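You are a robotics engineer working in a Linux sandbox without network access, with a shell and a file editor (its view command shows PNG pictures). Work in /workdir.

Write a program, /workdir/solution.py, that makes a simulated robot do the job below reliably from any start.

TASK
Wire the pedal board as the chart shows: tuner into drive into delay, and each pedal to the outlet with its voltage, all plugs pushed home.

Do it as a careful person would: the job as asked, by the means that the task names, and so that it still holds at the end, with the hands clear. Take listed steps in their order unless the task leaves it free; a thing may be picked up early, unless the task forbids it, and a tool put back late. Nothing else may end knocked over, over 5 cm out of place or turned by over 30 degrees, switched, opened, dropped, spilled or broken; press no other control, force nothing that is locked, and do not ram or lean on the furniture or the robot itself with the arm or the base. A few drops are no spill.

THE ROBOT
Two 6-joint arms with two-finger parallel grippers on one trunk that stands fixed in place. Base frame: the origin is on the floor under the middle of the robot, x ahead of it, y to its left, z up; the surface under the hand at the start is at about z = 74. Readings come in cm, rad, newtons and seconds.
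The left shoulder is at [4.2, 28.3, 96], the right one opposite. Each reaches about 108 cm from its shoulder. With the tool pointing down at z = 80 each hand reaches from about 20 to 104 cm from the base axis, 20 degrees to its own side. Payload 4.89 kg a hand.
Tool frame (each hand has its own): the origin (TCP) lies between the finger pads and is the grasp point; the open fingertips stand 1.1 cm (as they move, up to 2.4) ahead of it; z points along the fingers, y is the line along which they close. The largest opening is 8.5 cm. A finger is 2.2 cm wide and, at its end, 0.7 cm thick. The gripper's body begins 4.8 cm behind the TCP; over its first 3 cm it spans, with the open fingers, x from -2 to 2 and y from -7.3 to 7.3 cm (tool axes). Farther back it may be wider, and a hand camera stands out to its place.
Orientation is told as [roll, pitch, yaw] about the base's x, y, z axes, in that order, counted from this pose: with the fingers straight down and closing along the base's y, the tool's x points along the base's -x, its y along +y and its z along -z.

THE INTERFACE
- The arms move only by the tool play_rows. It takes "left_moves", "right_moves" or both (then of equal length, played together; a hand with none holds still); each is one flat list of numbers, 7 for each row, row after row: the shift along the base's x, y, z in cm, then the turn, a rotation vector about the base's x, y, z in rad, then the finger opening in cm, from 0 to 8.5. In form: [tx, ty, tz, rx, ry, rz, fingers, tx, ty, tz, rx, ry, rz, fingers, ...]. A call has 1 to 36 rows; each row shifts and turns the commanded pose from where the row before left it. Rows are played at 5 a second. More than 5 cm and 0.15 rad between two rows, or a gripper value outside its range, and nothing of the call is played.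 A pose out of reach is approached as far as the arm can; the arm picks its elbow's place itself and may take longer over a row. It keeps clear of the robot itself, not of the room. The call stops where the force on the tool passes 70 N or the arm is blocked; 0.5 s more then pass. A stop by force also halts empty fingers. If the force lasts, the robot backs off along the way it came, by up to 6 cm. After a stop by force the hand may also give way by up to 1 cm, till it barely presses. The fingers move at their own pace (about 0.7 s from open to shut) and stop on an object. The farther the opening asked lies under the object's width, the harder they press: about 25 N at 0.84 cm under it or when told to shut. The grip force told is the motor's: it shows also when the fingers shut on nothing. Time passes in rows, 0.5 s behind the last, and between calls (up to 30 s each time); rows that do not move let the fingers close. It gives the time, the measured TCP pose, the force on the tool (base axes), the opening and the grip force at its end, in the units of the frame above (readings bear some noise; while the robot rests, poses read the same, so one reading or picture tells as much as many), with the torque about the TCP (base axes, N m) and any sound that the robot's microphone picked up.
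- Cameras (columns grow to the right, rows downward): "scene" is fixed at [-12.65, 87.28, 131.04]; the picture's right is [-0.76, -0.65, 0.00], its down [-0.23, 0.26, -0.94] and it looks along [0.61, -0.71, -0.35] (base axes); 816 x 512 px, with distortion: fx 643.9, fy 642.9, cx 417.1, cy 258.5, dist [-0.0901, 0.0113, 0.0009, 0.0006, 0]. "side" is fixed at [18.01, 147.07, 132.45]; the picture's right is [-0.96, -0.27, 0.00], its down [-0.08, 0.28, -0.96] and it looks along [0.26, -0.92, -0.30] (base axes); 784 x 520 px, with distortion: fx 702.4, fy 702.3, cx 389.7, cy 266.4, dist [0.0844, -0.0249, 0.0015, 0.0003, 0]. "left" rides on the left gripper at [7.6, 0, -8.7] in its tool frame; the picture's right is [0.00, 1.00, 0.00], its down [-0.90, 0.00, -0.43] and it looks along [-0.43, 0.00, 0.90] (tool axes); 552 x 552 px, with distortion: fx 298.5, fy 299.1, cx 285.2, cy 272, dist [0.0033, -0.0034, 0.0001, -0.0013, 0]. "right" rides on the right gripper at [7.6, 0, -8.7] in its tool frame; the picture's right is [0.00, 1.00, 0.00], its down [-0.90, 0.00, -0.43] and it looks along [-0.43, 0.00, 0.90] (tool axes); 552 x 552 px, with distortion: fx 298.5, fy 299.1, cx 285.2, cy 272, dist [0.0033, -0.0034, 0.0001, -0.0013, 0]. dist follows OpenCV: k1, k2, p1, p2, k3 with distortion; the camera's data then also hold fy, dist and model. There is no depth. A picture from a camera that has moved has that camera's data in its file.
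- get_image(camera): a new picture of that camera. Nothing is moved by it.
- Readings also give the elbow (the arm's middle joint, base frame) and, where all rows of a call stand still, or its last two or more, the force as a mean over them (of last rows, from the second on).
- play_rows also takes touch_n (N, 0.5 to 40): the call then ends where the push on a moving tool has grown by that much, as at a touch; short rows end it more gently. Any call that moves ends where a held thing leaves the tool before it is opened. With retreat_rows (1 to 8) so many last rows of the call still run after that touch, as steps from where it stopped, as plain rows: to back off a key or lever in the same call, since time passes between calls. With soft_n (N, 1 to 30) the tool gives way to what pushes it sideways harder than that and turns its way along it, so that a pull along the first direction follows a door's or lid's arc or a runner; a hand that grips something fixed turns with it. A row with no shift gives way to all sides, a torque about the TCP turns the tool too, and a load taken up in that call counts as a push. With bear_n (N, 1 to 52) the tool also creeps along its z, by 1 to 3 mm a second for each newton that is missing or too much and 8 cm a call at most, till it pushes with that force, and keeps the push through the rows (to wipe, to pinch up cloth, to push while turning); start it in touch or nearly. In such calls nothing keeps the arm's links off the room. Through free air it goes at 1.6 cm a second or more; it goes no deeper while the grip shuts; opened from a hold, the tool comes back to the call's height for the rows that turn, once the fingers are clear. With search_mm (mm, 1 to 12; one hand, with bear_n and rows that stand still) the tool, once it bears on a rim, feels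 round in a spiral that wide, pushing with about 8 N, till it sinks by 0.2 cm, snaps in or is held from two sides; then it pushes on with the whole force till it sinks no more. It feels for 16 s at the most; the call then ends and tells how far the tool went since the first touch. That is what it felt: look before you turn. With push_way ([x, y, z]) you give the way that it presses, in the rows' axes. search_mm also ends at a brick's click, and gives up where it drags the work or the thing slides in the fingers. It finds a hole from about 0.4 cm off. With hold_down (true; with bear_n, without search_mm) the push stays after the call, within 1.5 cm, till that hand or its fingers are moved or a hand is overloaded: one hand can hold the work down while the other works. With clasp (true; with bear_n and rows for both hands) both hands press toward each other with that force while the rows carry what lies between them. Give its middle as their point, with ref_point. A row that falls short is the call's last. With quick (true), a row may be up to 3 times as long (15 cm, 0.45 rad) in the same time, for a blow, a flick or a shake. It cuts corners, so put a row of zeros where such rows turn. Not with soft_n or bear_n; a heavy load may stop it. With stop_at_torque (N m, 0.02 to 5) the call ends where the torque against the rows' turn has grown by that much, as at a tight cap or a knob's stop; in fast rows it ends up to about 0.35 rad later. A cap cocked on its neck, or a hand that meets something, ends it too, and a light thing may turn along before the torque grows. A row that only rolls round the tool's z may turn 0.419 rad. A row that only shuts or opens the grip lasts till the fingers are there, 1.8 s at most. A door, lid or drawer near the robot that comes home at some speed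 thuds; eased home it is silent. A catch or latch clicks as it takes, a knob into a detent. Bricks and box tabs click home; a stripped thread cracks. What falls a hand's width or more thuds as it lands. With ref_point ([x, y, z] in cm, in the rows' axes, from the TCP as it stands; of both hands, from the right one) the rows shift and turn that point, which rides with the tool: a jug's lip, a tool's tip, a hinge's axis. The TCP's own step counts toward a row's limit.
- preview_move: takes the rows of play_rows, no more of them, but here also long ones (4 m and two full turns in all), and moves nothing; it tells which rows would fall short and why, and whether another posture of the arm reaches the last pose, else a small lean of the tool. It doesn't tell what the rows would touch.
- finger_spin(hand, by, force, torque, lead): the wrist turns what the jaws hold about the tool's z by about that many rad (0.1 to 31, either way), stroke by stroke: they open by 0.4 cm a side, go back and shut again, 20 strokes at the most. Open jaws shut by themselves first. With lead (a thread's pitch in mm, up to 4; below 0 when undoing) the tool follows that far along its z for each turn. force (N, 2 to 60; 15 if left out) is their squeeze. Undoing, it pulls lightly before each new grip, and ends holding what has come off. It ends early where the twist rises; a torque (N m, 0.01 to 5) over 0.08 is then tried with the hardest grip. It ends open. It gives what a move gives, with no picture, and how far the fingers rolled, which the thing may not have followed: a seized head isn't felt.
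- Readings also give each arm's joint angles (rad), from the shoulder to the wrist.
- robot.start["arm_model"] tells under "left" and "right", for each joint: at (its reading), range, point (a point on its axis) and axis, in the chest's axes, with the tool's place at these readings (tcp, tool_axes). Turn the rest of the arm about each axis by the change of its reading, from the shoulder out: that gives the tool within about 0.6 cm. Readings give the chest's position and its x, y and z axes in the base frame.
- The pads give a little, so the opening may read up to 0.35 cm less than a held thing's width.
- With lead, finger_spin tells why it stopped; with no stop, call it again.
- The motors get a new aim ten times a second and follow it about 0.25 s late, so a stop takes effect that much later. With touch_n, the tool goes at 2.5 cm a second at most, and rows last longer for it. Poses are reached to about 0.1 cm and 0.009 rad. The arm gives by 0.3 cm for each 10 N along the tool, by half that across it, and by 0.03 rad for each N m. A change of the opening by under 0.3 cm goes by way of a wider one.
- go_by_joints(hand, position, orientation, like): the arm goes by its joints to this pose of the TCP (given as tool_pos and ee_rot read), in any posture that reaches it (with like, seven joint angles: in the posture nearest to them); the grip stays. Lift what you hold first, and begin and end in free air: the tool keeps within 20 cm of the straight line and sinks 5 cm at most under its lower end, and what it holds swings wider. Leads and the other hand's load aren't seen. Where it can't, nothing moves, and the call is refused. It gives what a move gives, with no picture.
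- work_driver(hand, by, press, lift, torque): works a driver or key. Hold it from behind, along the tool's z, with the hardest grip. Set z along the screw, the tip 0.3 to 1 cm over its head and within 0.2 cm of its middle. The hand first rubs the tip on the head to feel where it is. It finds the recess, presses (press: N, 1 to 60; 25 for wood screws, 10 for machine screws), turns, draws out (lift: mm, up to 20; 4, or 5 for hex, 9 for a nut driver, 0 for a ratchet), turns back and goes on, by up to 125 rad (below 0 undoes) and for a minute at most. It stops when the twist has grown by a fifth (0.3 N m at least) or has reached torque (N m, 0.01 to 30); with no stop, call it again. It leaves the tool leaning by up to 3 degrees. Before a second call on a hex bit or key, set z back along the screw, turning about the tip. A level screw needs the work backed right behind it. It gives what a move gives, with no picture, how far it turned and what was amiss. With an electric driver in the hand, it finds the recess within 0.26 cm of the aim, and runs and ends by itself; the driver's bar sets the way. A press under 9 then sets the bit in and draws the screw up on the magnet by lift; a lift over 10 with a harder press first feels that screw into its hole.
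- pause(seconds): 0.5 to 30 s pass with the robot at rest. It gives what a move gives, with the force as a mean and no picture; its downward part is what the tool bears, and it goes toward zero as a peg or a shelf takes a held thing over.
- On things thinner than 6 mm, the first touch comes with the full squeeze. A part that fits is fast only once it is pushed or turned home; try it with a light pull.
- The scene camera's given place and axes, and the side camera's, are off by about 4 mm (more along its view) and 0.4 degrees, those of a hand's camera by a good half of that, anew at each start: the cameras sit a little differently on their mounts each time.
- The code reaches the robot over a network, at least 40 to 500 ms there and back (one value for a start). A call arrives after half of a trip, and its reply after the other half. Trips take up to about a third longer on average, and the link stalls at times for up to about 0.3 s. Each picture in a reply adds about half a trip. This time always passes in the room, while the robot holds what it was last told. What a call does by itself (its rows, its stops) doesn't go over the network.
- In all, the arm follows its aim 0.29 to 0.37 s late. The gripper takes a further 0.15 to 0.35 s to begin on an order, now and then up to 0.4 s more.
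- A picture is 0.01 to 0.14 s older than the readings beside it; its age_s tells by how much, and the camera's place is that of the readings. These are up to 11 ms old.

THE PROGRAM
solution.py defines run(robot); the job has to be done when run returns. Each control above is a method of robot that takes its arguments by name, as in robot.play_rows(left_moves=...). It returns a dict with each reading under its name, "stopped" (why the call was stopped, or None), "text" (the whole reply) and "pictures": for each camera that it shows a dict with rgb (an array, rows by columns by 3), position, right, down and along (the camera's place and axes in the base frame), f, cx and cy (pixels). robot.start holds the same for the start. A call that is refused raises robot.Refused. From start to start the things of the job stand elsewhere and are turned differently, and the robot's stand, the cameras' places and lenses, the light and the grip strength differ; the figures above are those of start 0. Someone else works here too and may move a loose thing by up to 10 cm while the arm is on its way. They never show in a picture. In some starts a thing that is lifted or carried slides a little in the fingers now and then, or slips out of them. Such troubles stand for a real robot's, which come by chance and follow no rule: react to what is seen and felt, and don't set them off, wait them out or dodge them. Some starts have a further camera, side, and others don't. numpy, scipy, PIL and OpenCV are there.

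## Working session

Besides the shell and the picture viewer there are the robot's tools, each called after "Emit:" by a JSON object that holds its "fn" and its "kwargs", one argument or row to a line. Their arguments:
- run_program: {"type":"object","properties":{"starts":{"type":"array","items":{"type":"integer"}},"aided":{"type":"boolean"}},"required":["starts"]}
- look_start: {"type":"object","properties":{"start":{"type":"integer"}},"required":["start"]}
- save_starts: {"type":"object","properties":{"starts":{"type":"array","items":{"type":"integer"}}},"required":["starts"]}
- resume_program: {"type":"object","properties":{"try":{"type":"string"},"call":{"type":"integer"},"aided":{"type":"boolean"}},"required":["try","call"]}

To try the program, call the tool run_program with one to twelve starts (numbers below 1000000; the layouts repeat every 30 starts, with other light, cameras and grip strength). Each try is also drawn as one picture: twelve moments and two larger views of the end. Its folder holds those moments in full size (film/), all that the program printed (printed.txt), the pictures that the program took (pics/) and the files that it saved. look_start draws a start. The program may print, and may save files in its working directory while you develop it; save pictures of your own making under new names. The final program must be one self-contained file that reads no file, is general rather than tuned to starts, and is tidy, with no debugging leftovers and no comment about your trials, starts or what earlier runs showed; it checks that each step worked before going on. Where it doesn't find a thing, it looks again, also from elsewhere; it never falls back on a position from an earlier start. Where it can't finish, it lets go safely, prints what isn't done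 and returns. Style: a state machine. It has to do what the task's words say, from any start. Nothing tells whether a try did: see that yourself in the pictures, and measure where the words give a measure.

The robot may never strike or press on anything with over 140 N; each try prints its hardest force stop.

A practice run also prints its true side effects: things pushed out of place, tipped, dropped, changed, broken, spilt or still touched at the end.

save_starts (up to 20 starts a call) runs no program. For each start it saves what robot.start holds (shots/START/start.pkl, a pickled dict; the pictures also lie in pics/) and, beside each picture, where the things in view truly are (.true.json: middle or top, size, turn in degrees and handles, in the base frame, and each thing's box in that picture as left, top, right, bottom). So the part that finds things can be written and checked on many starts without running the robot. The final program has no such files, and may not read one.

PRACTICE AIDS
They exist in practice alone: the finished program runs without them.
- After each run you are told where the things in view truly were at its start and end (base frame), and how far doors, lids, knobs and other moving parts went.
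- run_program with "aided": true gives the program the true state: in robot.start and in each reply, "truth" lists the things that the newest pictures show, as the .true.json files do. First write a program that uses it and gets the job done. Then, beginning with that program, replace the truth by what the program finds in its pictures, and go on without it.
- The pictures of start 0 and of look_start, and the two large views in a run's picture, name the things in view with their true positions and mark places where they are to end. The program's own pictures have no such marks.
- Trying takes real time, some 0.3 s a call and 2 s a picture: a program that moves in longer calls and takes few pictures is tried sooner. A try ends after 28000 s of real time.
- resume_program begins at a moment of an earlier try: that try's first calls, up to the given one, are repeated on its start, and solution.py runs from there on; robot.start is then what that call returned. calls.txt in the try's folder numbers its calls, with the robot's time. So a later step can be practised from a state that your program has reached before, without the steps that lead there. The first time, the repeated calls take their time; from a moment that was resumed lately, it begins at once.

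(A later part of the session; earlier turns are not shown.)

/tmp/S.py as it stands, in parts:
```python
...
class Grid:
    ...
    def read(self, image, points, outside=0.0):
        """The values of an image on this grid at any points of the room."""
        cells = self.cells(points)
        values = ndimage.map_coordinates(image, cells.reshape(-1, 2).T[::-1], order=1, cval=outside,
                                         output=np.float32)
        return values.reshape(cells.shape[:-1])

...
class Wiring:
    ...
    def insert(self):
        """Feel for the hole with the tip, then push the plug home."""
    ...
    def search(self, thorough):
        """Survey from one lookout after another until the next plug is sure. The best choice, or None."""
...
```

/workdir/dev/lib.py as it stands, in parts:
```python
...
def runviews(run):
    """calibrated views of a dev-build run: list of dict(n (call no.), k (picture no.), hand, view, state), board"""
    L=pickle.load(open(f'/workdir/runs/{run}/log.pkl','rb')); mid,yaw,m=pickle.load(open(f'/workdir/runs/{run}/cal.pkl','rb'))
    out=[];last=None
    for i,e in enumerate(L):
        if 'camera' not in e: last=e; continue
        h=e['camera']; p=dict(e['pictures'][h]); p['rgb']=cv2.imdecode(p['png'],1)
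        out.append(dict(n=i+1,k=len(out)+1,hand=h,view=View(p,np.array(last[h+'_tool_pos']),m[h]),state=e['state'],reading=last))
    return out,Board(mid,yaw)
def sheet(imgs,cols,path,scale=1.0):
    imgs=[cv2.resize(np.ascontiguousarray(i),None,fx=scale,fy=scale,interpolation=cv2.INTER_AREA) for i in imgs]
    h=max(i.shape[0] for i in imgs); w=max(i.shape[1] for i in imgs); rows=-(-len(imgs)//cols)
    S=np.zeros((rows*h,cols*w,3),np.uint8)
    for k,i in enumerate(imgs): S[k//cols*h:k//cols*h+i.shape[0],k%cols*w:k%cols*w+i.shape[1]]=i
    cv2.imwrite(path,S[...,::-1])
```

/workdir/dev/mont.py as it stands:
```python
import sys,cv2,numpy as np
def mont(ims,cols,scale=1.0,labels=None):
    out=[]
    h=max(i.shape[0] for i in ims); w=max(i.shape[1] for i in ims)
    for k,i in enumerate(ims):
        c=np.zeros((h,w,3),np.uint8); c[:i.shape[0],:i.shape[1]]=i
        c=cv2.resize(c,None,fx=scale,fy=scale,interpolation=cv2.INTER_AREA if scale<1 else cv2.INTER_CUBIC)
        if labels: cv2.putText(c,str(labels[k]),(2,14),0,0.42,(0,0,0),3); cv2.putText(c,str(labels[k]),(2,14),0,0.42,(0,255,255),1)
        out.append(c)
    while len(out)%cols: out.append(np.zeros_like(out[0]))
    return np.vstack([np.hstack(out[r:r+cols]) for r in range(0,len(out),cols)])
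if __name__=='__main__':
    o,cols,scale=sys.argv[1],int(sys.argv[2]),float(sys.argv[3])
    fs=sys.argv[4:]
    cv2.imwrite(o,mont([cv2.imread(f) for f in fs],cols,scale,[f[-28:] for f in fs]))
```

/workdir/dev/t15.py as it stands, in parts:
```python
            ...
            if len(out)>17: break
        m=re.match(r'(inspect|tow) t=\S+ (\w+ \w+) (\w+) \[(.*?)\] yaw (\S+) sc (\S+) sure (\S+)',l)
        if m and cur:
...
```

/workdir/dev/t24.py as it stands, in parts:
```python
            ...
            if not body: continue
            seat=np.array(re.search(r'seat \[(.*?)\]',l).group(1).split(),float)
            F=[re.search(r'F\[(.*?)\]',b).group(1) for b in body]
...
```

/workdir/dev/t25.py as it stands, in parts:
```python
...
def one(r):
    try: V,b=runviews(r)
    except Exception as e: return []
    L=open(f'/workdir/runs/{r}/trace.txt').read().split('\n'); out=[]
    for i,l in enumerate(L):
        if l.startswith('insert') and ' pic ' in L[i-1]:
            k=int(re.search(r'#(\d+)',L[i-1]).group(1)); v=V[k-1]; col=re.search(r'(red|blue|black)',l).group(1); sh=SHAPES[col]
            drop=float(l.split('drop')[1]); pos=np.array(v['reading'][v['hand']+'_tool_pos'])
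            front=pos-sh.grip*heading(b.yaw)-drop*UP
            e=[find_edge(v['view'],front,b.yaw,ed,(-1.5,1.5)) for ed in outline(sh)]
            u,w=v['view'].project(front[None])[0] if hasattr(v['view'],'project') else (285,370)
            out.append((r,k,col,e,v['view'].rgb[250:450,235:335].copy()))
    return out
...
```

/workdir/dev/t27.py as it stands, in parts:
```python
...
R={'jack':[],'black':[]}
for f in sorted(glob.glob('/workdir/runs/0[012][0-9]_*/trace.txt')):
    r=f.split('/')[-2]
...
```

View /workdir/dev/m1.png

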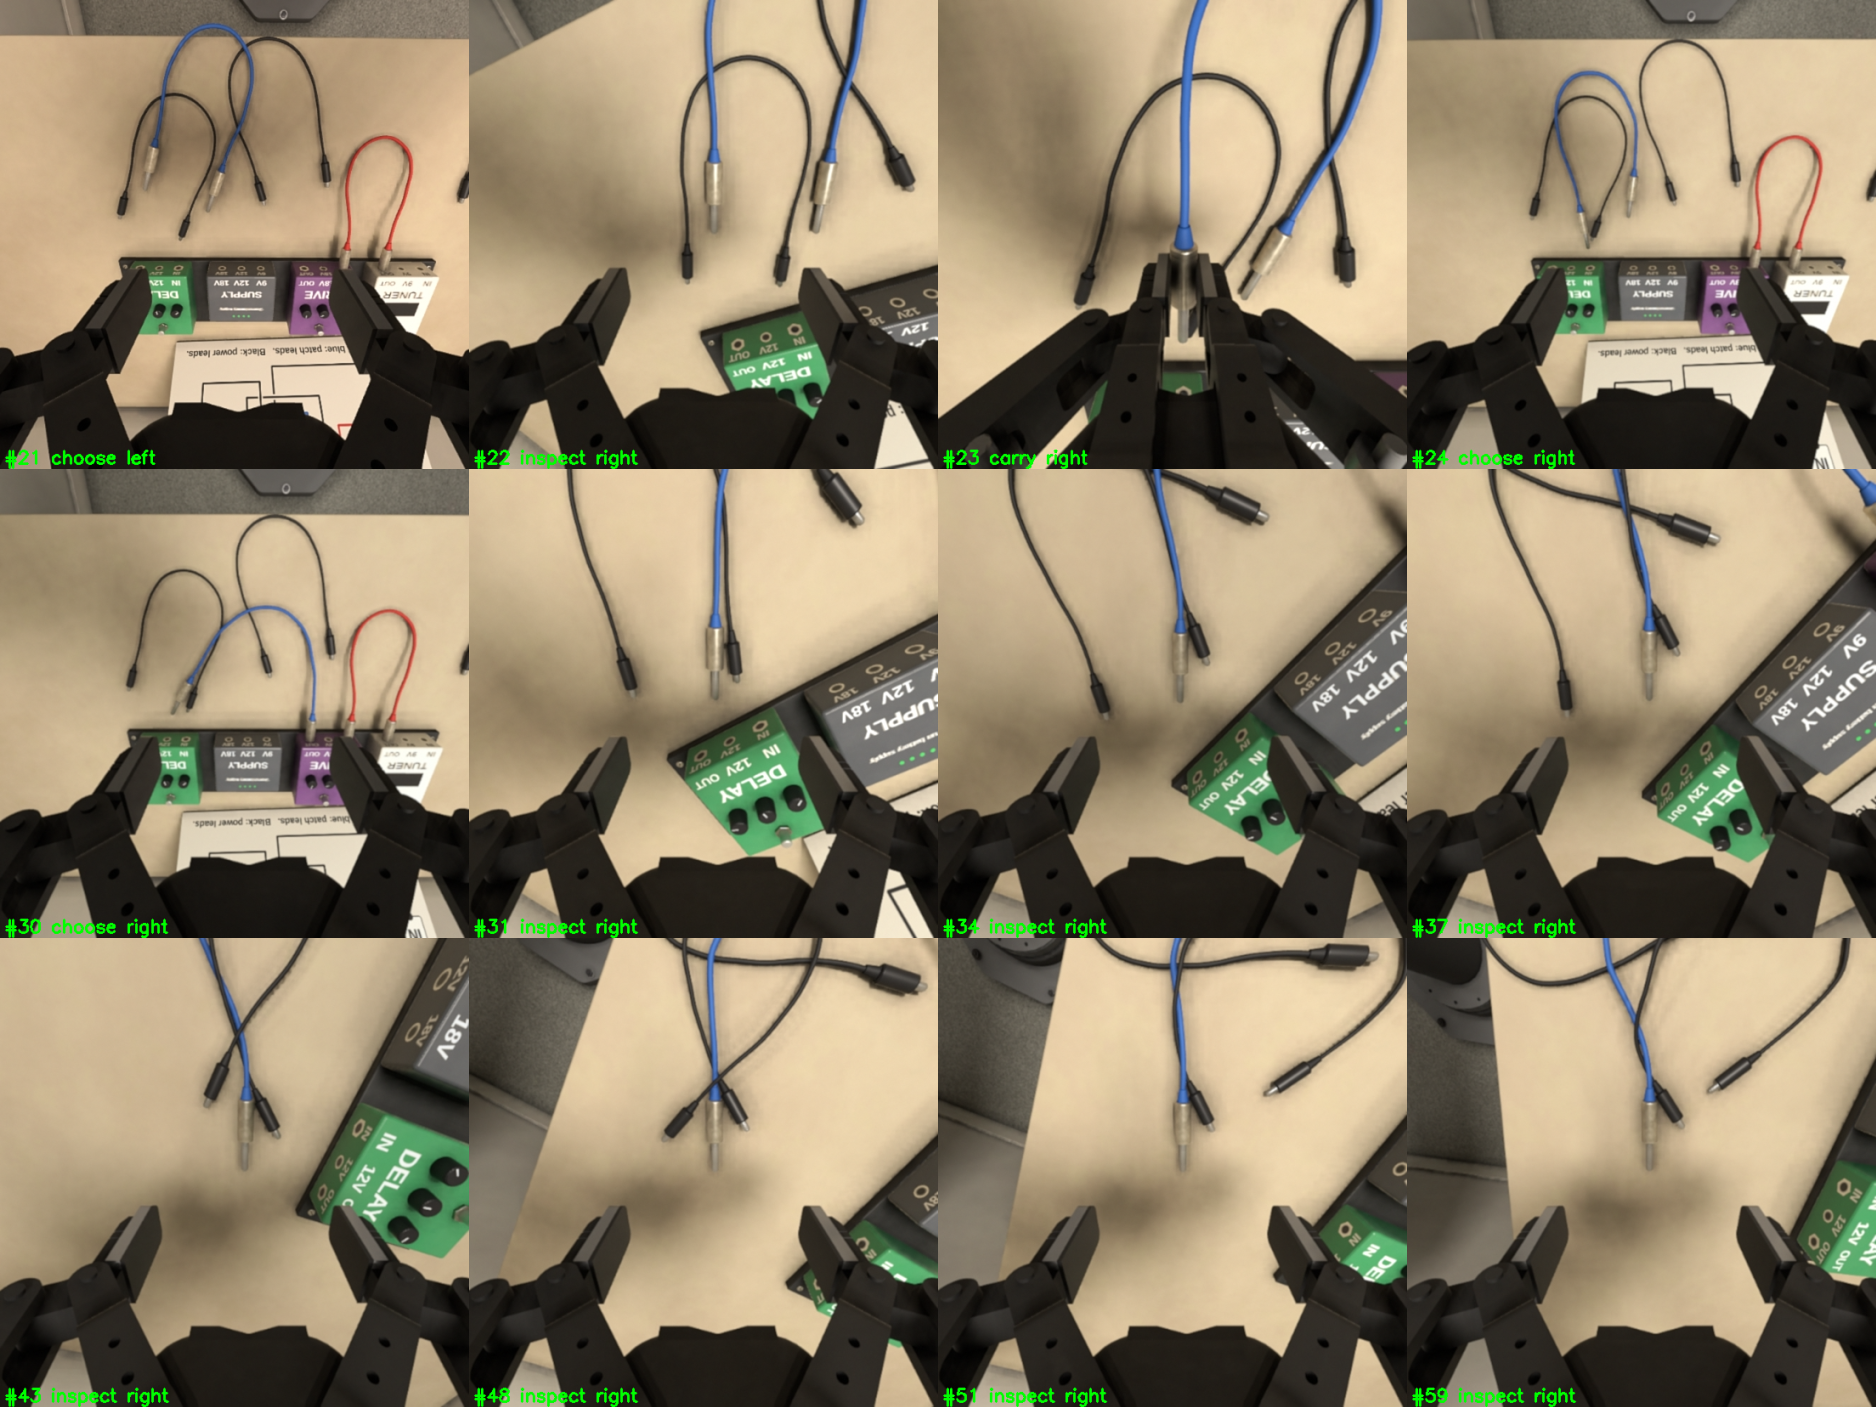

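```bash
cd /workdir; cat > dev/t28.py <<'E'
import sys; sys.path.insert(0,'/workdir/dev')
from lib import *
import re
from multiprocessing import Pool
def one(r):
    L=open(f'/workdir/runs/{r}/trace.txt').read().split('\n'); out=[]; V=None
    for i,l in enumerate(L):
        if l.startswith(('uncover','tow')) and ' pic ' in L[i-1]:
            if V is None: V,b=runviews(r)
            k=int(re.search(r'#(\d+)',L[i-1]).group(1)); v=V[k-1]
            if v['state']!='inspect': continue
            col=re.search(r'(red|blue|black)',l).group(1); xy=np.array(re.search(r'\[(.*?)\]',l).group(1).split(),float); yaw=float(re.search(r'yaw (\S+)',l).group(1))
            filled=[x[3:].split(':')[0] for x in L[:i] if x.startswith('## ') and x.strip().endswith(': home')]
            out.append(dict(run=r,k=k,col=col,xy=xy,yaw=yaw,kind='uncover' if l.startswith('uncover') and not L[i+1].startswith('tow') else 'tow',view=v['view'],board=b,filled=filled,socket=' '.join(l.split()[2:4])))
    return out
runs=[os.path.basename(p) for p in sorted(glob.glob('/workdir/runs/0[012][0-9]_*')) if int(os.path.basename(p)[:3])>=8 and os.path.exists(p+'/cal.pkl') and os.path.basename(p)[:3] not in('015','016','018')]
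with Pool(6) as P: R=sum(P.map(one,runs),[])
pickle.dump(R,open('/tmp/hemmed.pkl','wb'))
print(Counter((x['kind'],x['col']=='black') for x in R))
ims=[]
for x in R:
    if x['kind']=='uncover':
        i=x['view'].rgb[40:330,160:410].copy(); cv2.putText(i,f"{x['run'][:3]}_{x['run'][9:]} #{x['k']} {x['col']}",(2,284),0,0.55,(0,160,0),2); ims.append(i)
sheet(ims,8,'/workdir/dev/m1.png',0.95)
E
python3 dev/t28.py
```

```text
Counter({('tow', True): 66, ('tow', False): 32, ('uncover', False): 29, ('uncover', True): 4})
```

View /workdir/dev/m1.png

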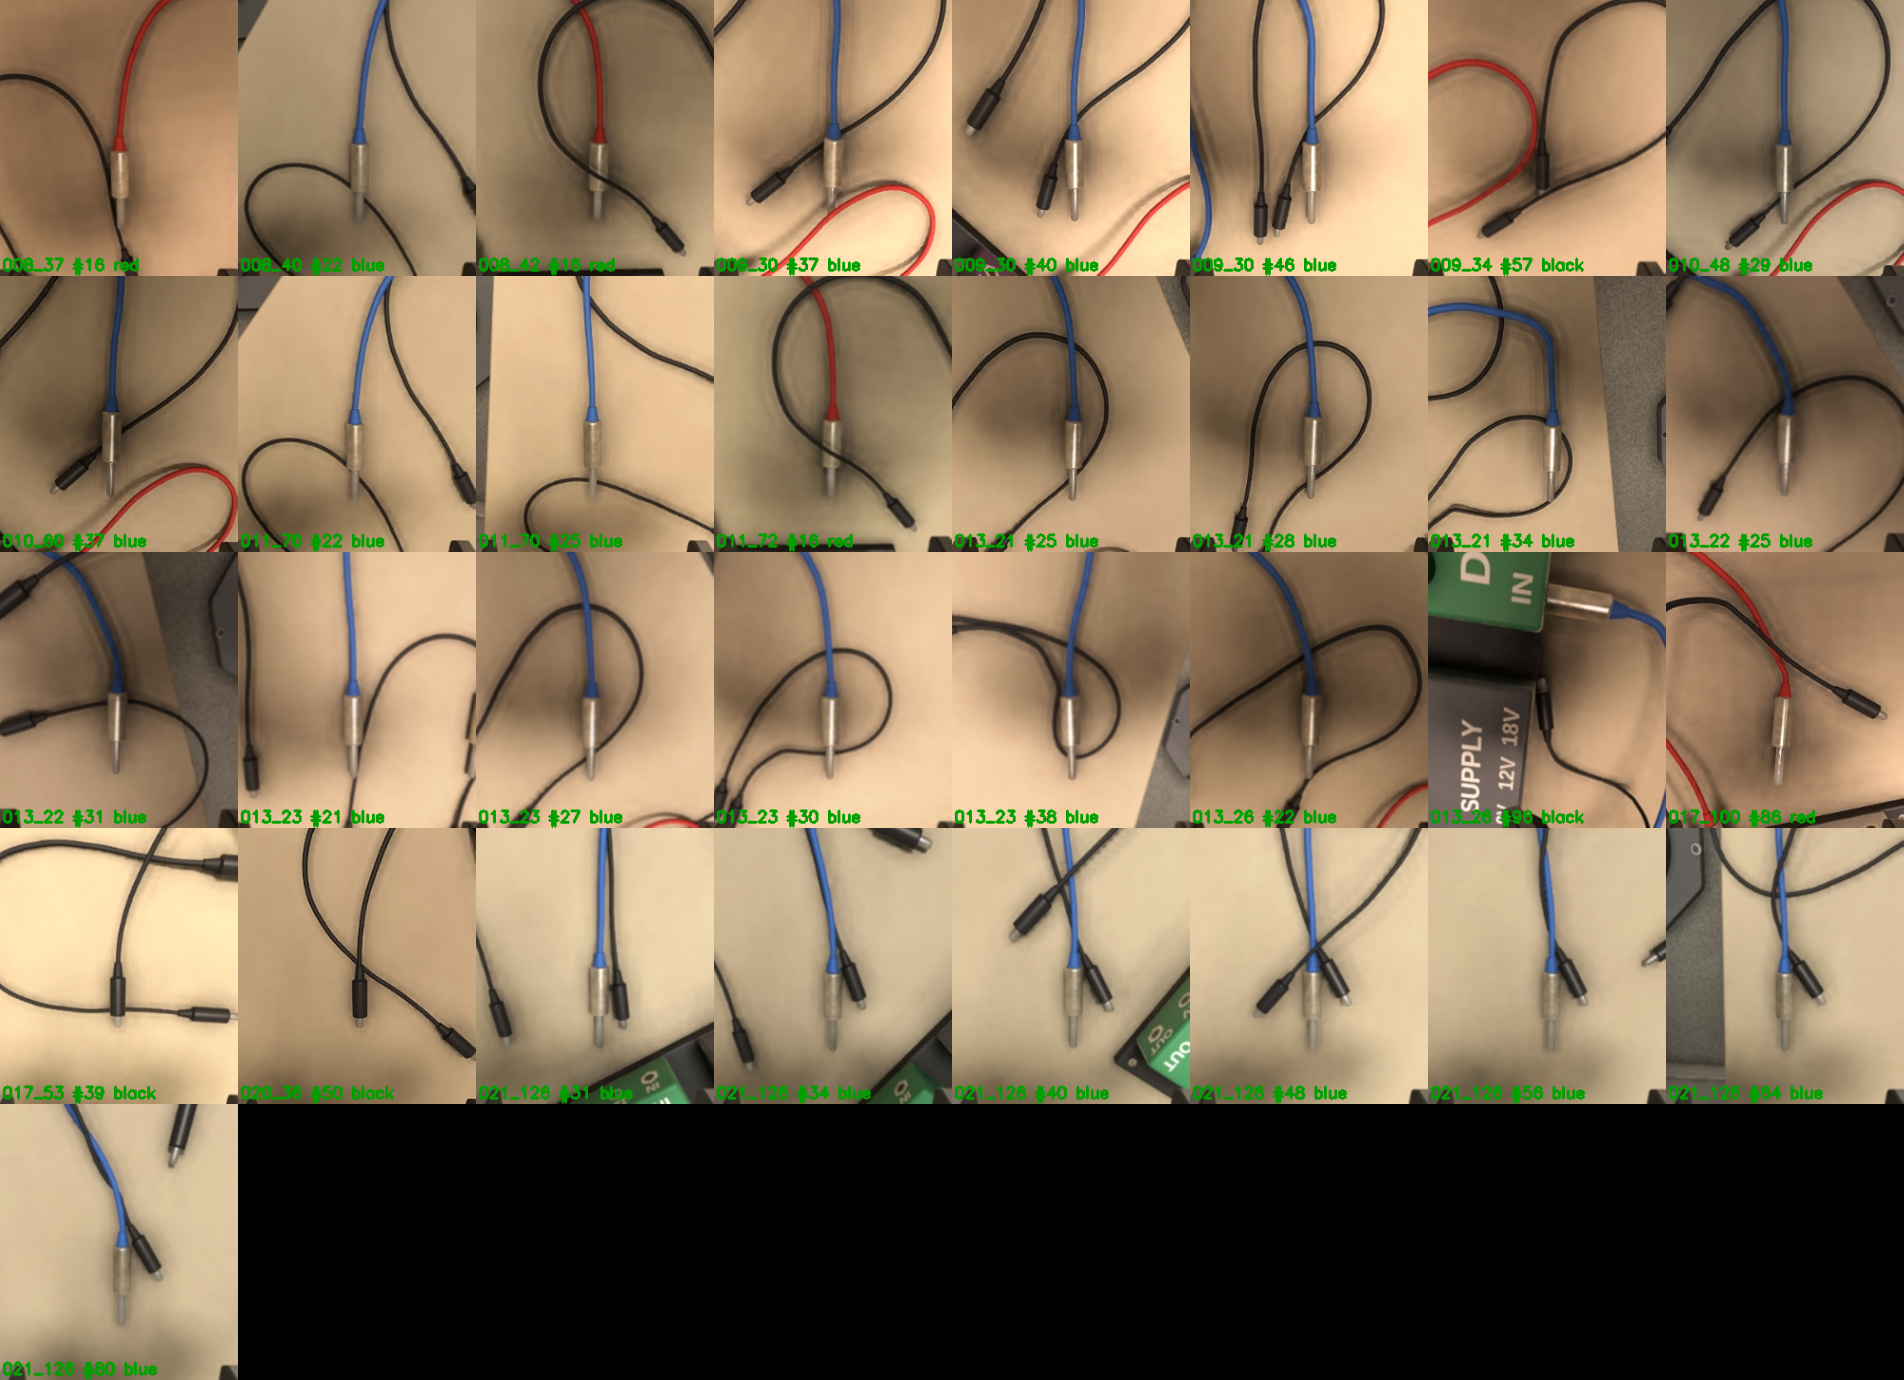

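```bash
cd /workdir && ls dev dev/parts && wc -l dev/parts/* && cat dev/build.sh && cat dev/parts/d_job.py
```

```text
dev:
ba0.py
build.sh
e1.py
e2.py
e3.py
end21.png
final_v1.py
geo.py
judge.py
lab_a.png
lab_b.png
lib.py
lib0.py
m1.png
m2.png
mont.py
parts
parts_before_tidy
parts_v1
parts_v2
pics.py
resume.py
simcal.py
t1.py
t10.py
t11.py
t12.py
t13.py
t14.py
t15.py
t16.py
t17.py
t18.py
t19.py
t2.py
t20.py
t21.py
t22.py
t23.py
t24.py
t25.py
t26.py
t27.py
t28.py
t3.py
t4.py
t5.py
t6.py
t7.py
t8.py
t9.py
tr.sh
x_aided_old.py
x_dev.py
x_sab.py

dev/parts:
a_base.py
b_leads.py
b_seat.py
c_arms.py
d_job.py
  367 dev/parts/a_base.py
  357 dev/parts/b_leads.py
   49 dev/parts/b_seat.py
  126 dev/parts/c_arms.py
  661 dev/parts/d_job.py
 1560 total
#!/bin/bash
cd /workdir; cat dev/parts/[a-w]_*.py > solution.py; [ "$1" = final ] || cat dev/x_dev.py >> solution.py; [ "$1" = sab ] && cat dev/x_sab.py >> solution.py; python3 -c "import ast;ast.parse(open('solution.py').read())"; wc -l solution.py


# ---------------------------------------------------------------------------------------------
# The job
# ---------------------------------------------------------------------------------------------

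SURVEY_HEIGHT, INSPECT_HEIGHT, CARRY_HEIGHT = 28.0, 13.0, 8.0     # of the TCP, over the table
LEASH = 27.0              # the farthest that a loose plug is taken from its lead's seated end
SNAG_FORCE = 7.0          # a pull that ends a move with a plug in the fingers
HOLDING_FORCE = 2.5       # a pull that a plug withstands once it is in its socket
SLIP = 0.35               # a plug that sits farther off its place in the fingers is gripped anew
AIM_OFFSETS = (0.0, 0.0, 0.25, -0.25)       # how much higher the tip is aimed with each new grip
# Laying a hanging power lead down: the hand's distance from the other plug's place, its height and its pitch.
LAYING = ((-6, 51, -0.8), (-6, 43, -0.8), (8, 38, -0.6), (20, 28, -0.4), (32.5, CARRY_HEIGHT, 0.0))
OVERHANG = 3.0            # how far behind the hand that other plug hangs
PARTS_OF_A_SLIDE = np.linspace(0.125, 1, 8)
MAX_TRIES, MAX_TOWS, MAX_PRESSES, MAX_DOUBTS = 24, 4, 2, 2
SUSPECT_GAP = 0.04        # a plug that seems to stand out by more is pressed once more
HOME_GAP = 0.1            # a pressed plug that stands out by less is home
# Where the sockets are looked for from: the hand, its distance from them, and its height.
SOCKET_LOOKOUTS = (("left", 9, 12), ("right", 9, 12), ("left", 6, 12), ("right", 13, 13))
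# Where the table is surveyed from: ahead of the sockets, outward of the lead, and higher than usual.
LOOKOUTS = ((-15, 0, 0), (-15, 18, 0), (-21, -4, 5), (-15, -18, 0), (-10, 34, 2), (-10, -34, 2), (-9, 8, -3))


@dataclass
class Choice:
    """The plug to handle next and its socket. `sure` is 1 or more where no other look is needed;
    `offset` is how far to the side of its sockets a wholly loose lead lies."""
    plug: Plug
    socket: str
    sure: float = 1.0
    table: Table = None
    cable: np.ndarray = None
    partner: Plug = None
    offset: float = 0.0

    @property
    def merit(self):
        return min(self.sure, 1.0) - self.offset / 15


class Wiring:
    """The state machine: every state does one step, checks it, and returns the next state.

    Once:           find_board -> find_sockets -> measure_sockets
    For each plug:  choose -> inspect -> grasp -> lay_out (a loose power lead) -> carry -> insert -> release
    If need be:     pluck, uncover, tow (a hemmed-in plug), put_back, unplug (a snag),
                    regrip, set_down (a poor grip), verify, press (no snap)
    At the end:     check -> finish
    """

    def __init__(self, robot):
        self.arms = Arms(robot)
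        self.board = None
        self.hand = "left"
        self.socket_lookouts = iter(SOCKET_LOOKOUTS)
        self.filled = {}          # socket: the colour of the plug that is home in it
        # How often each remedy was used: for each lead, and for each socket.
        self.tries, self.doubts = Counter(), Counter()
        self.plucks, self.tows, self.regrips, self.presses, self.rechecks = (Counter() for _ in range(5))
        self.tugged = set()       # sockets whose cable may have been pulled
        self.centres = {}         # lead: where along the board it was last seen
        self.mistakes = []        # places where a closer look showed no plug
        self.lead = self.survey = self.choice = None
        self.drop = None          # how far the held plug's axis is under the TCP
        self.slip = 0.0           # how far it sits ahead of its usual place in the fingers
        self.fast = False         # whether the plug last pressed was held by its socket

    def run(self):
        state = self.find_board
        while state:
            try:
                state = state()
            except self.arms.robot.Refused as refusal:
                print(f"A move was refused in {state.__name__}: {refusal}")
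                state = None if state == self.finish else self.finish

    # States: finding the board -----------------------------------------------------------------

    def find_board(self):
        """Look down with both hands for the coloured pedals."""
        for ahead, across, height in ((60, 20, 30), (50, 16, 38), (68, 30, 34)):
            self.arms.move({hand: [Pose(np.array([ahead, SIDE[hand] * across, TABLE_GUESS + height]))]
                            for hand in HANDS}, dict.fromkeys(HANDS, OPEN))
            self.board = spot_board([self.arms.look(hand) for hand in HANDS])
            if self.board:
                return self.find_sockets
        print("The pedal board was not found.")
        return self.finish

    def find_sockets(self):
        """Look at the pedals' faces for the row of sockets."""
        for hand, distance, height in self.socket_lookouts:
            self.bring(hand, Pose(self.board.place(-distance, SIDE[hand] * 13, height), self.board.yaw, -0.7))
            board = match_sockets(self.arms.look(hand), self.board)
            if board:
                self.board = board
                return self.measure_sockets
        print("The sockets were not found.")
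        return self.finish

    def measure_sockets(self):
        """View the sockets from several sides, to place them and the hand cameras exactly."""
        shots, given = [], self.arms.mounts
        for across in (13, 9):
            for hand in sorted(HANDS, key=lambda hand: hand != self.hand):
                for distance, height, yaw, pitch in ((9, 12, 0, -0.7), (1, 10.5, 0.8, -0.4), (1, 10.5, -0.8, -0.4),
                                                     (1, 10.5, 0, 0)):
                    yaw += self.board.yaw
                    position = self.board.place(0, SIDE[hand] * across, height) - distance * heading(yaw)
                    self.bring(hand, Pose(position, yaw, pitch))
                    shots.append((hand, self.arms.look(hand)))
            board, mounts, good = calibrate(shots, self.board, given)
            if min(good.values()) >= 3:
                self.board, self.arms.mounts = board, mounts
                return self.choose
        return self.find_sockets

    # States: one plug --------------------------------------------------------------------------

    def choose(self):
        """Survey the table for the next plug of the first lead that isn't done."""
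        self.lead = self.next_lead()
        if self.lead is None or self.arms.popped:
            return self.check
        self.tries[self.lead] += 1
        if self.lead[0] == "black" and self.seated() and self.tows[self.empty(self.lead)[0]] >= MAX_TOWS:
            return self.unplug
        self.choice = self.search(thorough=self.tries[self.lead] % 3 == 0)
        if self.choice:
            return self.inspect if self.choice.plug.score else self.tow
        print(f"No plug was found for {' and '.join(self.empty(self.lead))}.")
        self.tries[self.lead] += MAX_TRIES // 3
        self.mistakes = []
        return self.choose

    def inspect(self):
        """Look at the chosen plug from close by: is it there, and does it lie free?"""
        plug, socket = self.choice.plug, self.choice.socket
        yaw = plug.yaw if abs(plug.yaw) < WRIST_TURN else wrap(plug.yaw + np.pi)
        close = self.look_closely(self.best_hand(plug, socket), [*plug.at(plug.shape.grip + 2)[:2], yaw])
        mark = plug.at(plug.shape.mark)
        near = [seen for seen in close.loose[plug.colour] if np.linalg.norm(seen.at(plug.shape.mark) - mark) < 2.5]
        seen = min(near, key=lambda seen: plug.distance(seen.at(plug.shape.mark)) - 4 * seen.score, default=None)
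        if seen is None:
            self.mistakes.append(mark)
            return self.choose
        if seen.score > 0.75 and close.is_free(seen):
            self.choice.plug = seen
            return self.grasp
        if (seen.score > 0.75 and seen.shape is JACK and self.plucks[socket] <= self.tows[socket]
                and close.is_free(seen, thin=False)):
            self.choice.plug = seen
            return self.pluck
        if seen.score > 0.68 and self.tows[socket] >= MAX_TOWS and close.can_grip(seen):
            self.tows[socket] -= 2
            self.choice.plug = seen
            return self.grasp
        return self.tow if self.tows[socket] % 3 == 2 else self.uncover

    def pluck(self):
        """Pick a jack off the thin cables around it, with the fingertips just above those."""
        arms, plug = self.arms, self.choice.plug
        self.plucks[self.choice.socket] += 1
        if self.lower(plug.grip(), plug.shape.opening, 2 * BARREL.cable_radius):
            arms.grip(self.hand, 0)
            if self.holds_plug():
                return self.set_down
        self.let_go(plug.shape.opening)
        return self.choose

    def uncover(self):
        """If another loose lead lies across the plug, take it by its cable and move it off."""
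        survey, plug = self.choice.table, self.choice.plug
        other, cable = survey.crosser(plug)
        hold = other and self.find_hold(other, cable, np.argmin(plug.distance(cable)))
        if hold is None:
            return self.tow
        self.tows[self.choice.socket] += 1
        room, moves = survey.room(other, cable, plug), self.slides(survey, hold)
        moves = moves[moves[:, 2] == 0]
        line = np.vstack([[other.at(along)[:2] for along in np.arange(other.shape.pin, other.shape.tail, -TRACE_STEP)],
                          cable[:, :2]])
        arc = TRACE_STEP * np.abs(np.arange(len(line)) - nearest(line, hold))
        lines = np.concatenate([line + share[:, None] * moves[:, None, :2]
                                for share in (np.maximum(1 - arc / 25, 0.3), np.ones(len(line)))], axis=1)
        off_cable = spatial.KDTree(self.choice.cable[:18, :2]).query(lines)[0].min(axis=1)
        merit = (3 * np.minimum(plug.distance(lines).min(axis=1), 3.0) + np.minimum(off_cable, 2.0)
                 + 2 * np.minimum(survey.clearance(room, hold + moves, CABLE_OPENING), 0)
                 + 0.5 * self.spot_merit(survey, room, other.shape, other.towed(hold, moves)[0])
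                 - 0.1 * np.linalg.norm(moves, axis=1))
        self.drag(hold, hold + moves[np.argmax(merit)], 1.8)
        return self.choose

    def tow(self):
        """Take a hemmed-in plug by its cable and slide it to a free place; the farther, the more often this failed."""
        survey, plug, cable = self.choice.table, self.choice.plug, self.choice.cable[:int(22 / TRACE_STEP)]
        self.tows[self.choice.socket] += 1
        hold = self.find_hold(plug, cable, 0)
        if hold is None:
            return self.choose
        room, moves = survey.room(plug, cable), self.slides(survey, hold)
        strain = self.strain(hold + moves, plug.shape.cable - 5 - TRACE_STEP * nearest(cable, hold))
        moves = moves[strain <= strain[~moves.any(axis=1)]]
        spots = [self.spot_merit(survey, room, plug.shape, grips) - self.strain(grips, LEASH)
                 for grips in plug.towed(hold, moves)]
        ploughed = sum(np.minimum(survey.clearance(room, hold + part * moves, 0.4), 0) for part in PARTS_OF_A_SLIDE)
        cost = max(0.16 - 0.06 * self.tows[self.choice.socket], -0.1)
        merit = (np.min(spots, axis=0) + 6 * ploughed
                 - cost * np.linalg.norm(moves[:, :2], axis=1) - 1.5 * np.abs(moves[:, 2]))
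        self.drag(hold, hold + moves[np.argmax(merit)], 0.25)
        return self.choose

    def grasp(self):
        """Close the fingers on the plug's body; their opening tells whether they have it."""
        plug = self.choice.plug
        if self.lower(plug.grip(), plug.shape.opening, 0.12):
            self.arms.grip(self.hand, 0)
            if self.holds_plug():
                self.drop = self.arms.position(self.hand)[2] - plug.front[2]
                return self.lay_out if plug.shape is BARREL and not self.seated() else self.carry
        self.let_go(plug.shape.opening)
        return self.choose

    def lay_out(self):
        """Lift a lead by the held plug until it hangs clear, and lay it straight over the other cables."""
        choice, start = self.choice, self.arms.aims[self.hand].at_height(self.board.table + CARRY_HEIGHT)
        _, choice.socket, landing, laying = max(map(self.plan_laying, self.lead[1:]), key=lambda plan: plan[0])
        choice.partner = landing
        ahead, across = self.board.local(start.position)
        top = Pose(self.board.place(np.clip(ahead, -18, -12), across, LAYING[0][1]), self.board.yaw, LAYING[0][2])
        if not self.convey([start, top, *laying]):
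            return self.put_back
        for socket in self.lead[1:]:
            self.tows[socket] = 0
        return self.carry

    def carry(self):
        """Bring the plug in line with its socket, and see how it sits in the fingers."""
        arms, hand, shape = self.arms, self.hand, self.choice.plug.shape
        path = [arms.aims[hand].at_height(self.board.table + CARRY_HEIGHT)]
        ahead, across = self.board.local(path[0].position)
        if ahead > -6 and abs(across) > PLATE_HALF_WIDTH - 2:
            path.append(path[0].shifted((-9 - ahead) * heading(self.board.yaw)))
        doubtful = self.seated() and self.choice.sure < 1 and shape is BARREL
        self.doubts[self.lead] += bool(doubtful)
        ready = self.reach(hand, self.choice.socket) > 0.7 and not (doubtful and self.doubts[self.lead] <= MAX_DOUBTS)
        if ready:
            back = 10.5 if shape is BARREL else 14.5
            path.append(Pose(self.board.place(-back, SOCKETS[self.choice.socket], CARRY_HEIGHT), self.board.yaw))
        if not self.convey(path):
            return self.put_back
        if not (ready and self.holds_plug()):
            return self.set_down
        front = arms.position(hand) - shape.grip * heading(self.board.yaw) - self.drop * UP
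        slip, skew = find_slip(arms.look(hand), front, self.board.yaw, shape)
        self.slip = np.clip(slip, -0.5, 0.5)
        return self.insert if max(abs(slip), skew) < SLIP * (1 + self.regrips[self.choice.socket]) else self.regrip
< truncated lines 332-471 >
...(name for name in self.lead[1:] if name in self.filled), None)

    def reopen(self, socket):
        """No longer count the plug in a socket as home, and choose it."""
        plug = Plug(self.filled.pop(socket), self.board.socket(socket), self.board.yaw)
        return Choice(plug, socket, table=self.survey)

    def middle(self):
        """The place along the board between the present lead's sockets."""
        return np.mean([SOCKETS[name] for name in self.lead[1:]])

    def search(self, thorough):
        """Survey from one lookout after another until the next plug is sure. The best choice, or None."""
        centre, outward = self.centres.get(self.lead, self.middle()), np.sign(self.middle())
        lookouts = [(ahead, centre + outward * aside, higher) for ahead, aside, higher in LOOKOUTS]
        best, visited = None, []
        while lookouts and not (best and (best.sure >= 1 or len(visited) >= 4 and not thorough)):
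            ahead, across, higher = lookouts.pop(0)
            visited.append((ahead, across))
            hand = self.hand if SIDE[self.hand] * across > -8 else other_hand(self.hand)
            place = self.board.place(np.clip(ahead, -22, -4), np.clip(across, -42, 42), SURVEY_HEIGHT + higher)
            self.bring(hand, Pose(place, self.board.yaw))
            self.survey = Table(self.arms.look(hand), self.board, self.filled, self.mistakes)
            choice = self.second_plug(self.survey) if self.seated() else self.first_plug(self.survey)
            if choice and (not best or choice.merit > best.merit):
                best, self.centres[self.lead] = choice, across
                ahead, across = self.board.local(choice.plug.front)
                if choice.plug.score and np.linalg.norm(np.array(visited) - [ahead - 9, across], axis=1).min() > 7:
                    lookouts.insert(0, (ahead - 9, across, 0))
        return best

    def first_plug(self, table):
        """Of the nearest lead, the plug that is easier to take and need not cross over the other."""
        def across(plug):
            return self.board.local(plug.front)[1]

        def ease(pair, end):
            spread = (SOCKETS[sockets[end]] - across(pair[1 - end])) * (1, -1)[end]
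            weight = 0.2 if colour == "black" else 1.0
            return weight * np.clip(spread, -15, 15) + 12 * table.is_free(pair[end]) - 6 * self.tows[sockets[end]]

        def choice(pair):
            end = max((end for end in (0, 1) if pair[end].score), key=lambda end: ease(pair, end))
            sure = np.interp(min(plug.score for plug in pair), [0.0, 0.65], [0.3, 1.0])
            offset = abs(np.mean([across(plug) for plug in pair]) - self.middle())
            return Choice(pair[end], sockets[end], sure, table, table.cable(pair[end], 22), pair[1 - end], offset)

        colour, *sockets = self.lead
        return max(map(choice, table.leads(colour)), key=lambda choice: choice.merit, default=None)

    def second_plug(self, table):
        """The loose plug of the lead whose other plug is home."""
        spare = sum(lead[0] == self.lead[0] and len(self.empty(lead)) == 2 for lead in CHART)
        plug, cable, sure = table.partner(self.seated(), spare)
        return Choice(plug, self.empty(self.lead)[0], sure, table, cable)

    def plan_laying(self, socket):
        """How best to lay out the held lead for this socket: the merit, the socket, the other plug, the path."""
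        board, table, plug = self.board, self.choice.table, self.choice.plug
        side = np.sign(self.middle() - SOCKETS[socket])
        room = table.room(plug, table.cable(plug, plug.shape.cable), partner=self.choice.partner)
        plans = []
        for ahead, away in lattice(np.arange(-24.0, -10), np.arange(18.0, 33)):
            across = SOCKETS[socket] + side * away
            path = [Pose(board.place(ahead + OVERHANG, across - side * back, height), board.yaw, pitch)
                    for back, height, pitch in LAYING]
            strip = board.place(ahead, across + side * np.arange(-3.0, 8)[:, None], 0.0)
            slack = min(self.arms.slack(self.hand, pose) for pose in path)
            towards_idle_hand = max(-SIDE[self.hand] * board.local(pose.position)[1] for pose in path)
            merit = (min(table.grid.read(room, strip).min(), 4.5) + 0.04 * away - 0.15 * max(-20 - ahead, 0)
                     - 0.5 * max(np.hypot(away, ahead + 4) - 33, 0) - max(1 - slack, towards_idle_hand - 24, 0)
                     - 9 * (self.reach(self.hand, socket) < 0.7))
            landing = Plug(plug.colour, board.place(ahead, across, plug.shape.radius), board.yaw + side * np.pi / 2)
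            plans.append((merit, socket, landing, path))
        return max(plans, key=lambda plan: plan[0])

    def find_hold(self, plug, cable, wanted):
        """A free place on a cable near its point `wanted`, checked from close by; or None."""
        survey, known = self.choice.table, self.choice.plug
        order = np.argsort(np.abs(np.arange(2, len(cable)) - wanted), kind="stable") + 2
        hold = survey.hold(plug.colour, cable[order], survey.room(plug, cable, known))
        if hold is None:
            return None
        lookout = [*(hold[:2] + 4 * heading(hold[2])[:2]), hold[2]]
        close = self.look_closely(self.handier(self.over(lookout, INSPECT_HEIGHT)), lookout)
        cable = close.centred(plug.colour, cable)
        return close.hold(plug.colour, cable[order], close.room(plug, cable, known))

    def handier(self, pose):
        """The hand for a pose: the one in use, unless the other reaches it much better."""
        slacks = {hand: self.arms.slack(hand, pose) for hand in HANDS}
        return max(HANDS, key=lambda hand: slacks[hand] + 8 * (hand == self.hand and slacks[hand] > 4))

    def reach(self, hand, socket):
        """How much farther the arm could stretch when it puts a plug into this socket."""
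        return min(self.arms.slack(hand, Pose(self.board.place(ahead, SOCKETS[socket], height)))
                   for ahead, height in ((-0.8, SOCKET_HEIGHT + 2), (-2.0, CARRY_HEIGHT)))

    def best_hand(self, plug, socket):
        """The hand that reaches both a plug and its socket best."""
        def merit(hand):
            to_plug = self.arms.slack(hand, self.over(plug.grip(), CARRY_HEIGHT))
            slack = min(to_plug, self.reach(hand, socket))
            return slack + 6 * (hand == self.hand and slack > 4) - 50 * (to_plug < 0.7)

        return max(HANDS, key=merit)

    def spot_merit(self, table, room, shape, grips):
        """How good a place each of `grips` is for a plug: free, in reach, and facing ahead."""
        behind = np.column_stack([laid_out(np.array([[shape.tail - shape.grip - 2, 0]]), grips)[:, 0], grips[:, 2]])
        merit = 3 * np.minimum(table.clearance(room, grips, shape.opening, shape), 1.2)
        merit += np.clip(table.clearance(room, behind, 0.0), -1, 0.5)
        merit -= 2 * np.maximum(np.abs(grips[:, 2]) - 1.6, 0)
        merit -= np.maximum(5 - TABLE_FRONT - self.board.local(grips)[0], 0)
        merit -= [9 * (self.arms.slack(self.hand, self.over(grip, CARRY_HEIGHT)) < 1.5) for grip in grips]
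        return merit

    def strain(self, places, length):
        """By how much places lie farther than `length` from the present lead's seated plug."""
        if not self.seated():
            return np.zeros(len(places))
        tail = self.board.socket(self.seated()) + SHAPES[self.lead[0]].tail * heading(self.board.yaw)
        return np.maximum(np.linalg.norm(places[:, :2] - tail[:2], axis=1) - length, 0)

    def slides(self, table, hold):
        """The shifts and turns that the hand can make along the table from `hold`."""
        moves = lattice(np.arange(-12.0, 13), np.arange(-12.0, 13), np.arange(-3, 4) * 0.35)
        possible = np.abs(hold[2] + moves[:, 2]) < WRIST_TURN
        for part in PARTS_OF_A_SLIDE:
            possible &= table.hand_fits(hold + part * moves)
        possible &= [self.arms.slack(self.hand, self.over(hold + move, FINGER_LENGTH)) > 1 for move in moves]
        return moves[possible | ~moves.any(axis=1)]

    # Moving ------------------------------------------------------------------------------------

    def over(self, pose, height):
        """The hand over a place (x, y, yaw), with its TCP at a height over the table."""
        return Pose(np.array([pose[0], pose[1], self.board.table + height]), pose[2])

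    def park(self, hand):
        return Pose(self.board.place(-20, SIDE[hand] * 44, SURVEY_HEIGHT), self.board.yaw)

    def bring(self, hand, pose):
        """Take an open hand to a pose, and the other one out of its way."""
        idle, self.hand = other_hand(hand), hand
        paths = {hand: [pose]}
        if np.linalg.norm(self.arms.position(idle) - self.park(idle).position) > 4:
            paths[idle] = [self.park(idle)]
        if not self.arms.move(paths, {hand: OPEN}) and idle in paths:
            self.arms.move({idle: paths[idle]})
            self.arms.move({hand: [pose]})

    def look_closely(self, hand, pose):
        self.bring(hand, self.over(pose, INSPECT_HEIGHT))
        return Table(self.arms.look(hand), self.board, self.filled)

    def lower(self, pose, opening, height):
        """Go down until the fingertips are at a height over the table. True unless they are blocked."""
        arms, hand, goal = self.arms, self.hand, self.over(pose, FINGER_LENGTH + height)
        return (arms.move({hand: [self.over(pose, CARRY_HEIGHT + 1)] * 3}, {hand: opening})
                and (arms.move({hand: [goal]}, step=0.5, rest=2, touch_n=10)
                     or arms.position(hand)[2] - self.board.table - FINGER_LENGTH < max(height, 0) + 0.25))

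    def drag(self, hold, goal, height):
        """Pinch a cable at `hold` and take it to `goal`, with the fingertips at a height over the table."""
        if self.lower(hold, CABLE_OPENING, -0.15) and 0.12 < self.arms.grip(self.hand, 0) < 1.0:
            path = [self.over(pose, FINGER_LENGTH + height) for pose in (hold, goal)]
            if not self.arms.move({self.hand: path + [self.over(goal, FINGER_LENGTH + 0.25)]}, step=0.5, touch_n=6):
                self.tugged.add(self.seated())
        self.let_go(CABLE_OPENING + 0.9)

    def convey(self, path):
        """Move with a plug in the fingers. True unless its lead snags or it slips out."""
        arms, hand = self.arms, self.hand
        arrived = arms.move({hand: path}, step=2.0, rest=1, touch_n=SNAG_FORCE)
        pull = np.linalg.norm(arms.force(hand))
        if pull > SNAG_FORCE / 2 or not arrived:
            self.tugged.add(self.seated())
        return arrived and pull < SNAG_FORCE and arms.width(hand) > 0.12

    def lay_down(self, grip):
        """Take the held plug to a place (x, y, yaw) on the table. True unless it is stopped on the way."""
        if not self.convey([self.over(grip, CARRY_HEIGHT)]):
            return False
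        self.arms.move({self.hand: [self.over(grip, FINGER_LENGTH + 0.15)]}, step=0.5, touch_n=10)
        return True

    def grip_in_socket(self):
        """Close the fingers on the chosen plug where it sticks in its socket. True if they find it."""
        arms, plug, socket = self.arms, self.choice.plug, self.choice.socket
        self.slip, self.drop, arms.snapped = 0.0, FINGER_LENGTH - plug.shape.radius, False
        self.bring(max(HANDS, key=lambda hand: self.reach(hand, socket)), self.over(plug.grip(), INSPECT_HEIGHT))
        return (self.lower(plug.grip(), plug.shape.opening, SOCKET_HEIGHT - plug.shape.radius)
                and arms.grip(self.hand, 0) > 2 * plug.shape.radius - 0.2)

    def let_go(self, opening):
        self.arms.grip(self.hand, opening)
        aim, clear = self.arms.aims[self.hand], self.board.table + CARRY_HEIGHT + 2
        self.arms.move({self.hand: [aim.at_height(max(aim.position[2], clear))]}, step=2.5)
        self.mistakes = []

    def holds_plug(self):
        return -0.2 < self.arms.width(self.hand) - 2 * self.choice.plug.shape.radius < 0.14

    def at_socket(self, depth):
        """The hand's pose with the held plug's tip `depth` inside the socket."""
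        shape = self.choice.plug.shape
        along = depth - shape.pin + shape.grip - self.slip
        return Pose(self.board.socket(self.choice.socket) + along * heading(self.board.yaw) + self.drop * UP,
                    self.board.yaw)

    def depth(self):
        return (self.arms.position(self.hand) - self.at_socket(0.0).position) @ heading(self.board.yaw)

    def push(self):
        return -self.arms.force(self.hand) @ heading(self.board.yaw)

    def ease(self, lead):
        """Stop pushing: aim the hand `lead` beyond the place that it has got to."""
        aim, way = self.arms.aims[self.hand], heading(self.board.yaw)
        shift = (self.arms.position(self.hand) - aim.position) @ way + lead
        self.arms.move({self.hand: [Pose(aim.position + shift * way, self.board.yaw)]}, rest=2)

    def push_home(self):
        """Push until the plug snaps in or the force is well over what that takes."""
        arms, hand = self.arms, self.hand
        arms.move({hand: [self.at_socket(self.choice.plug.shape.pin + 0.7)]}, step=0.35, rest=2, touch_n=22)
        for _ in range(4):
            if arms.snapped or self.push() > 25:
                break
            arms.move({hand: [arms.aims[hand].shifted(0.3 * heading(self.board.yaw))]}, rest=2)

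    def resists_pull(self):
        """Pull lightly on the held plug. True if a socket holds it back."""
        self.ease(-0.35)
        return -self.push() > HOLDING_FORCE

    def withdraw(self):
        """Draw the held plug straight back until its tip is clear of the socket."""
        aim = self.arms.aims[self.hand]
        self.arms.move({self.hand: [aim.shifted((-1.5 - max(self.depth(), 0) - self.push() / STIFFNESS)
                                                * heading(self.board.yaw))]}, step=0.6)

    def gaps(self, sockets, limit):
        """How far the plug in each of these sockets stands out, or None; over `limit`, it is looked at twice."""
        colours = {name: lead[0] for lead in CHART for name in lead[1:]}
        gaps = dict.fromkeys(sockets)
        for ahead, aside in ((-1.0, 4.0), (-4.0, -1.0)):
            waiting = sorted((name for name in gaps if gaps[name] is None or gaps[name] > limit), key=SOCKETS.get)
            while waiting:
                across = SOCKETS[waiting[0]] + aside
                pose = Pose(self.board.place(ahead, across, INSPECT_HEIGHT - 1), self.board.yaw)
                self.bring(self.handier(pose), pose)
                view = self.arms.look(self.hand)
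                while waiting and SOCKETS[waiting[0]] < across + 7:
                    name = waiting.pop(0)
                    both = gaps[name], find_gap(view, self.board, name, colours[name])
                    gaps[name] = min((gap for gap in both if gap is not None), default=None)
        return gaps


def run(robot):
    Wiring(robot).run()
```

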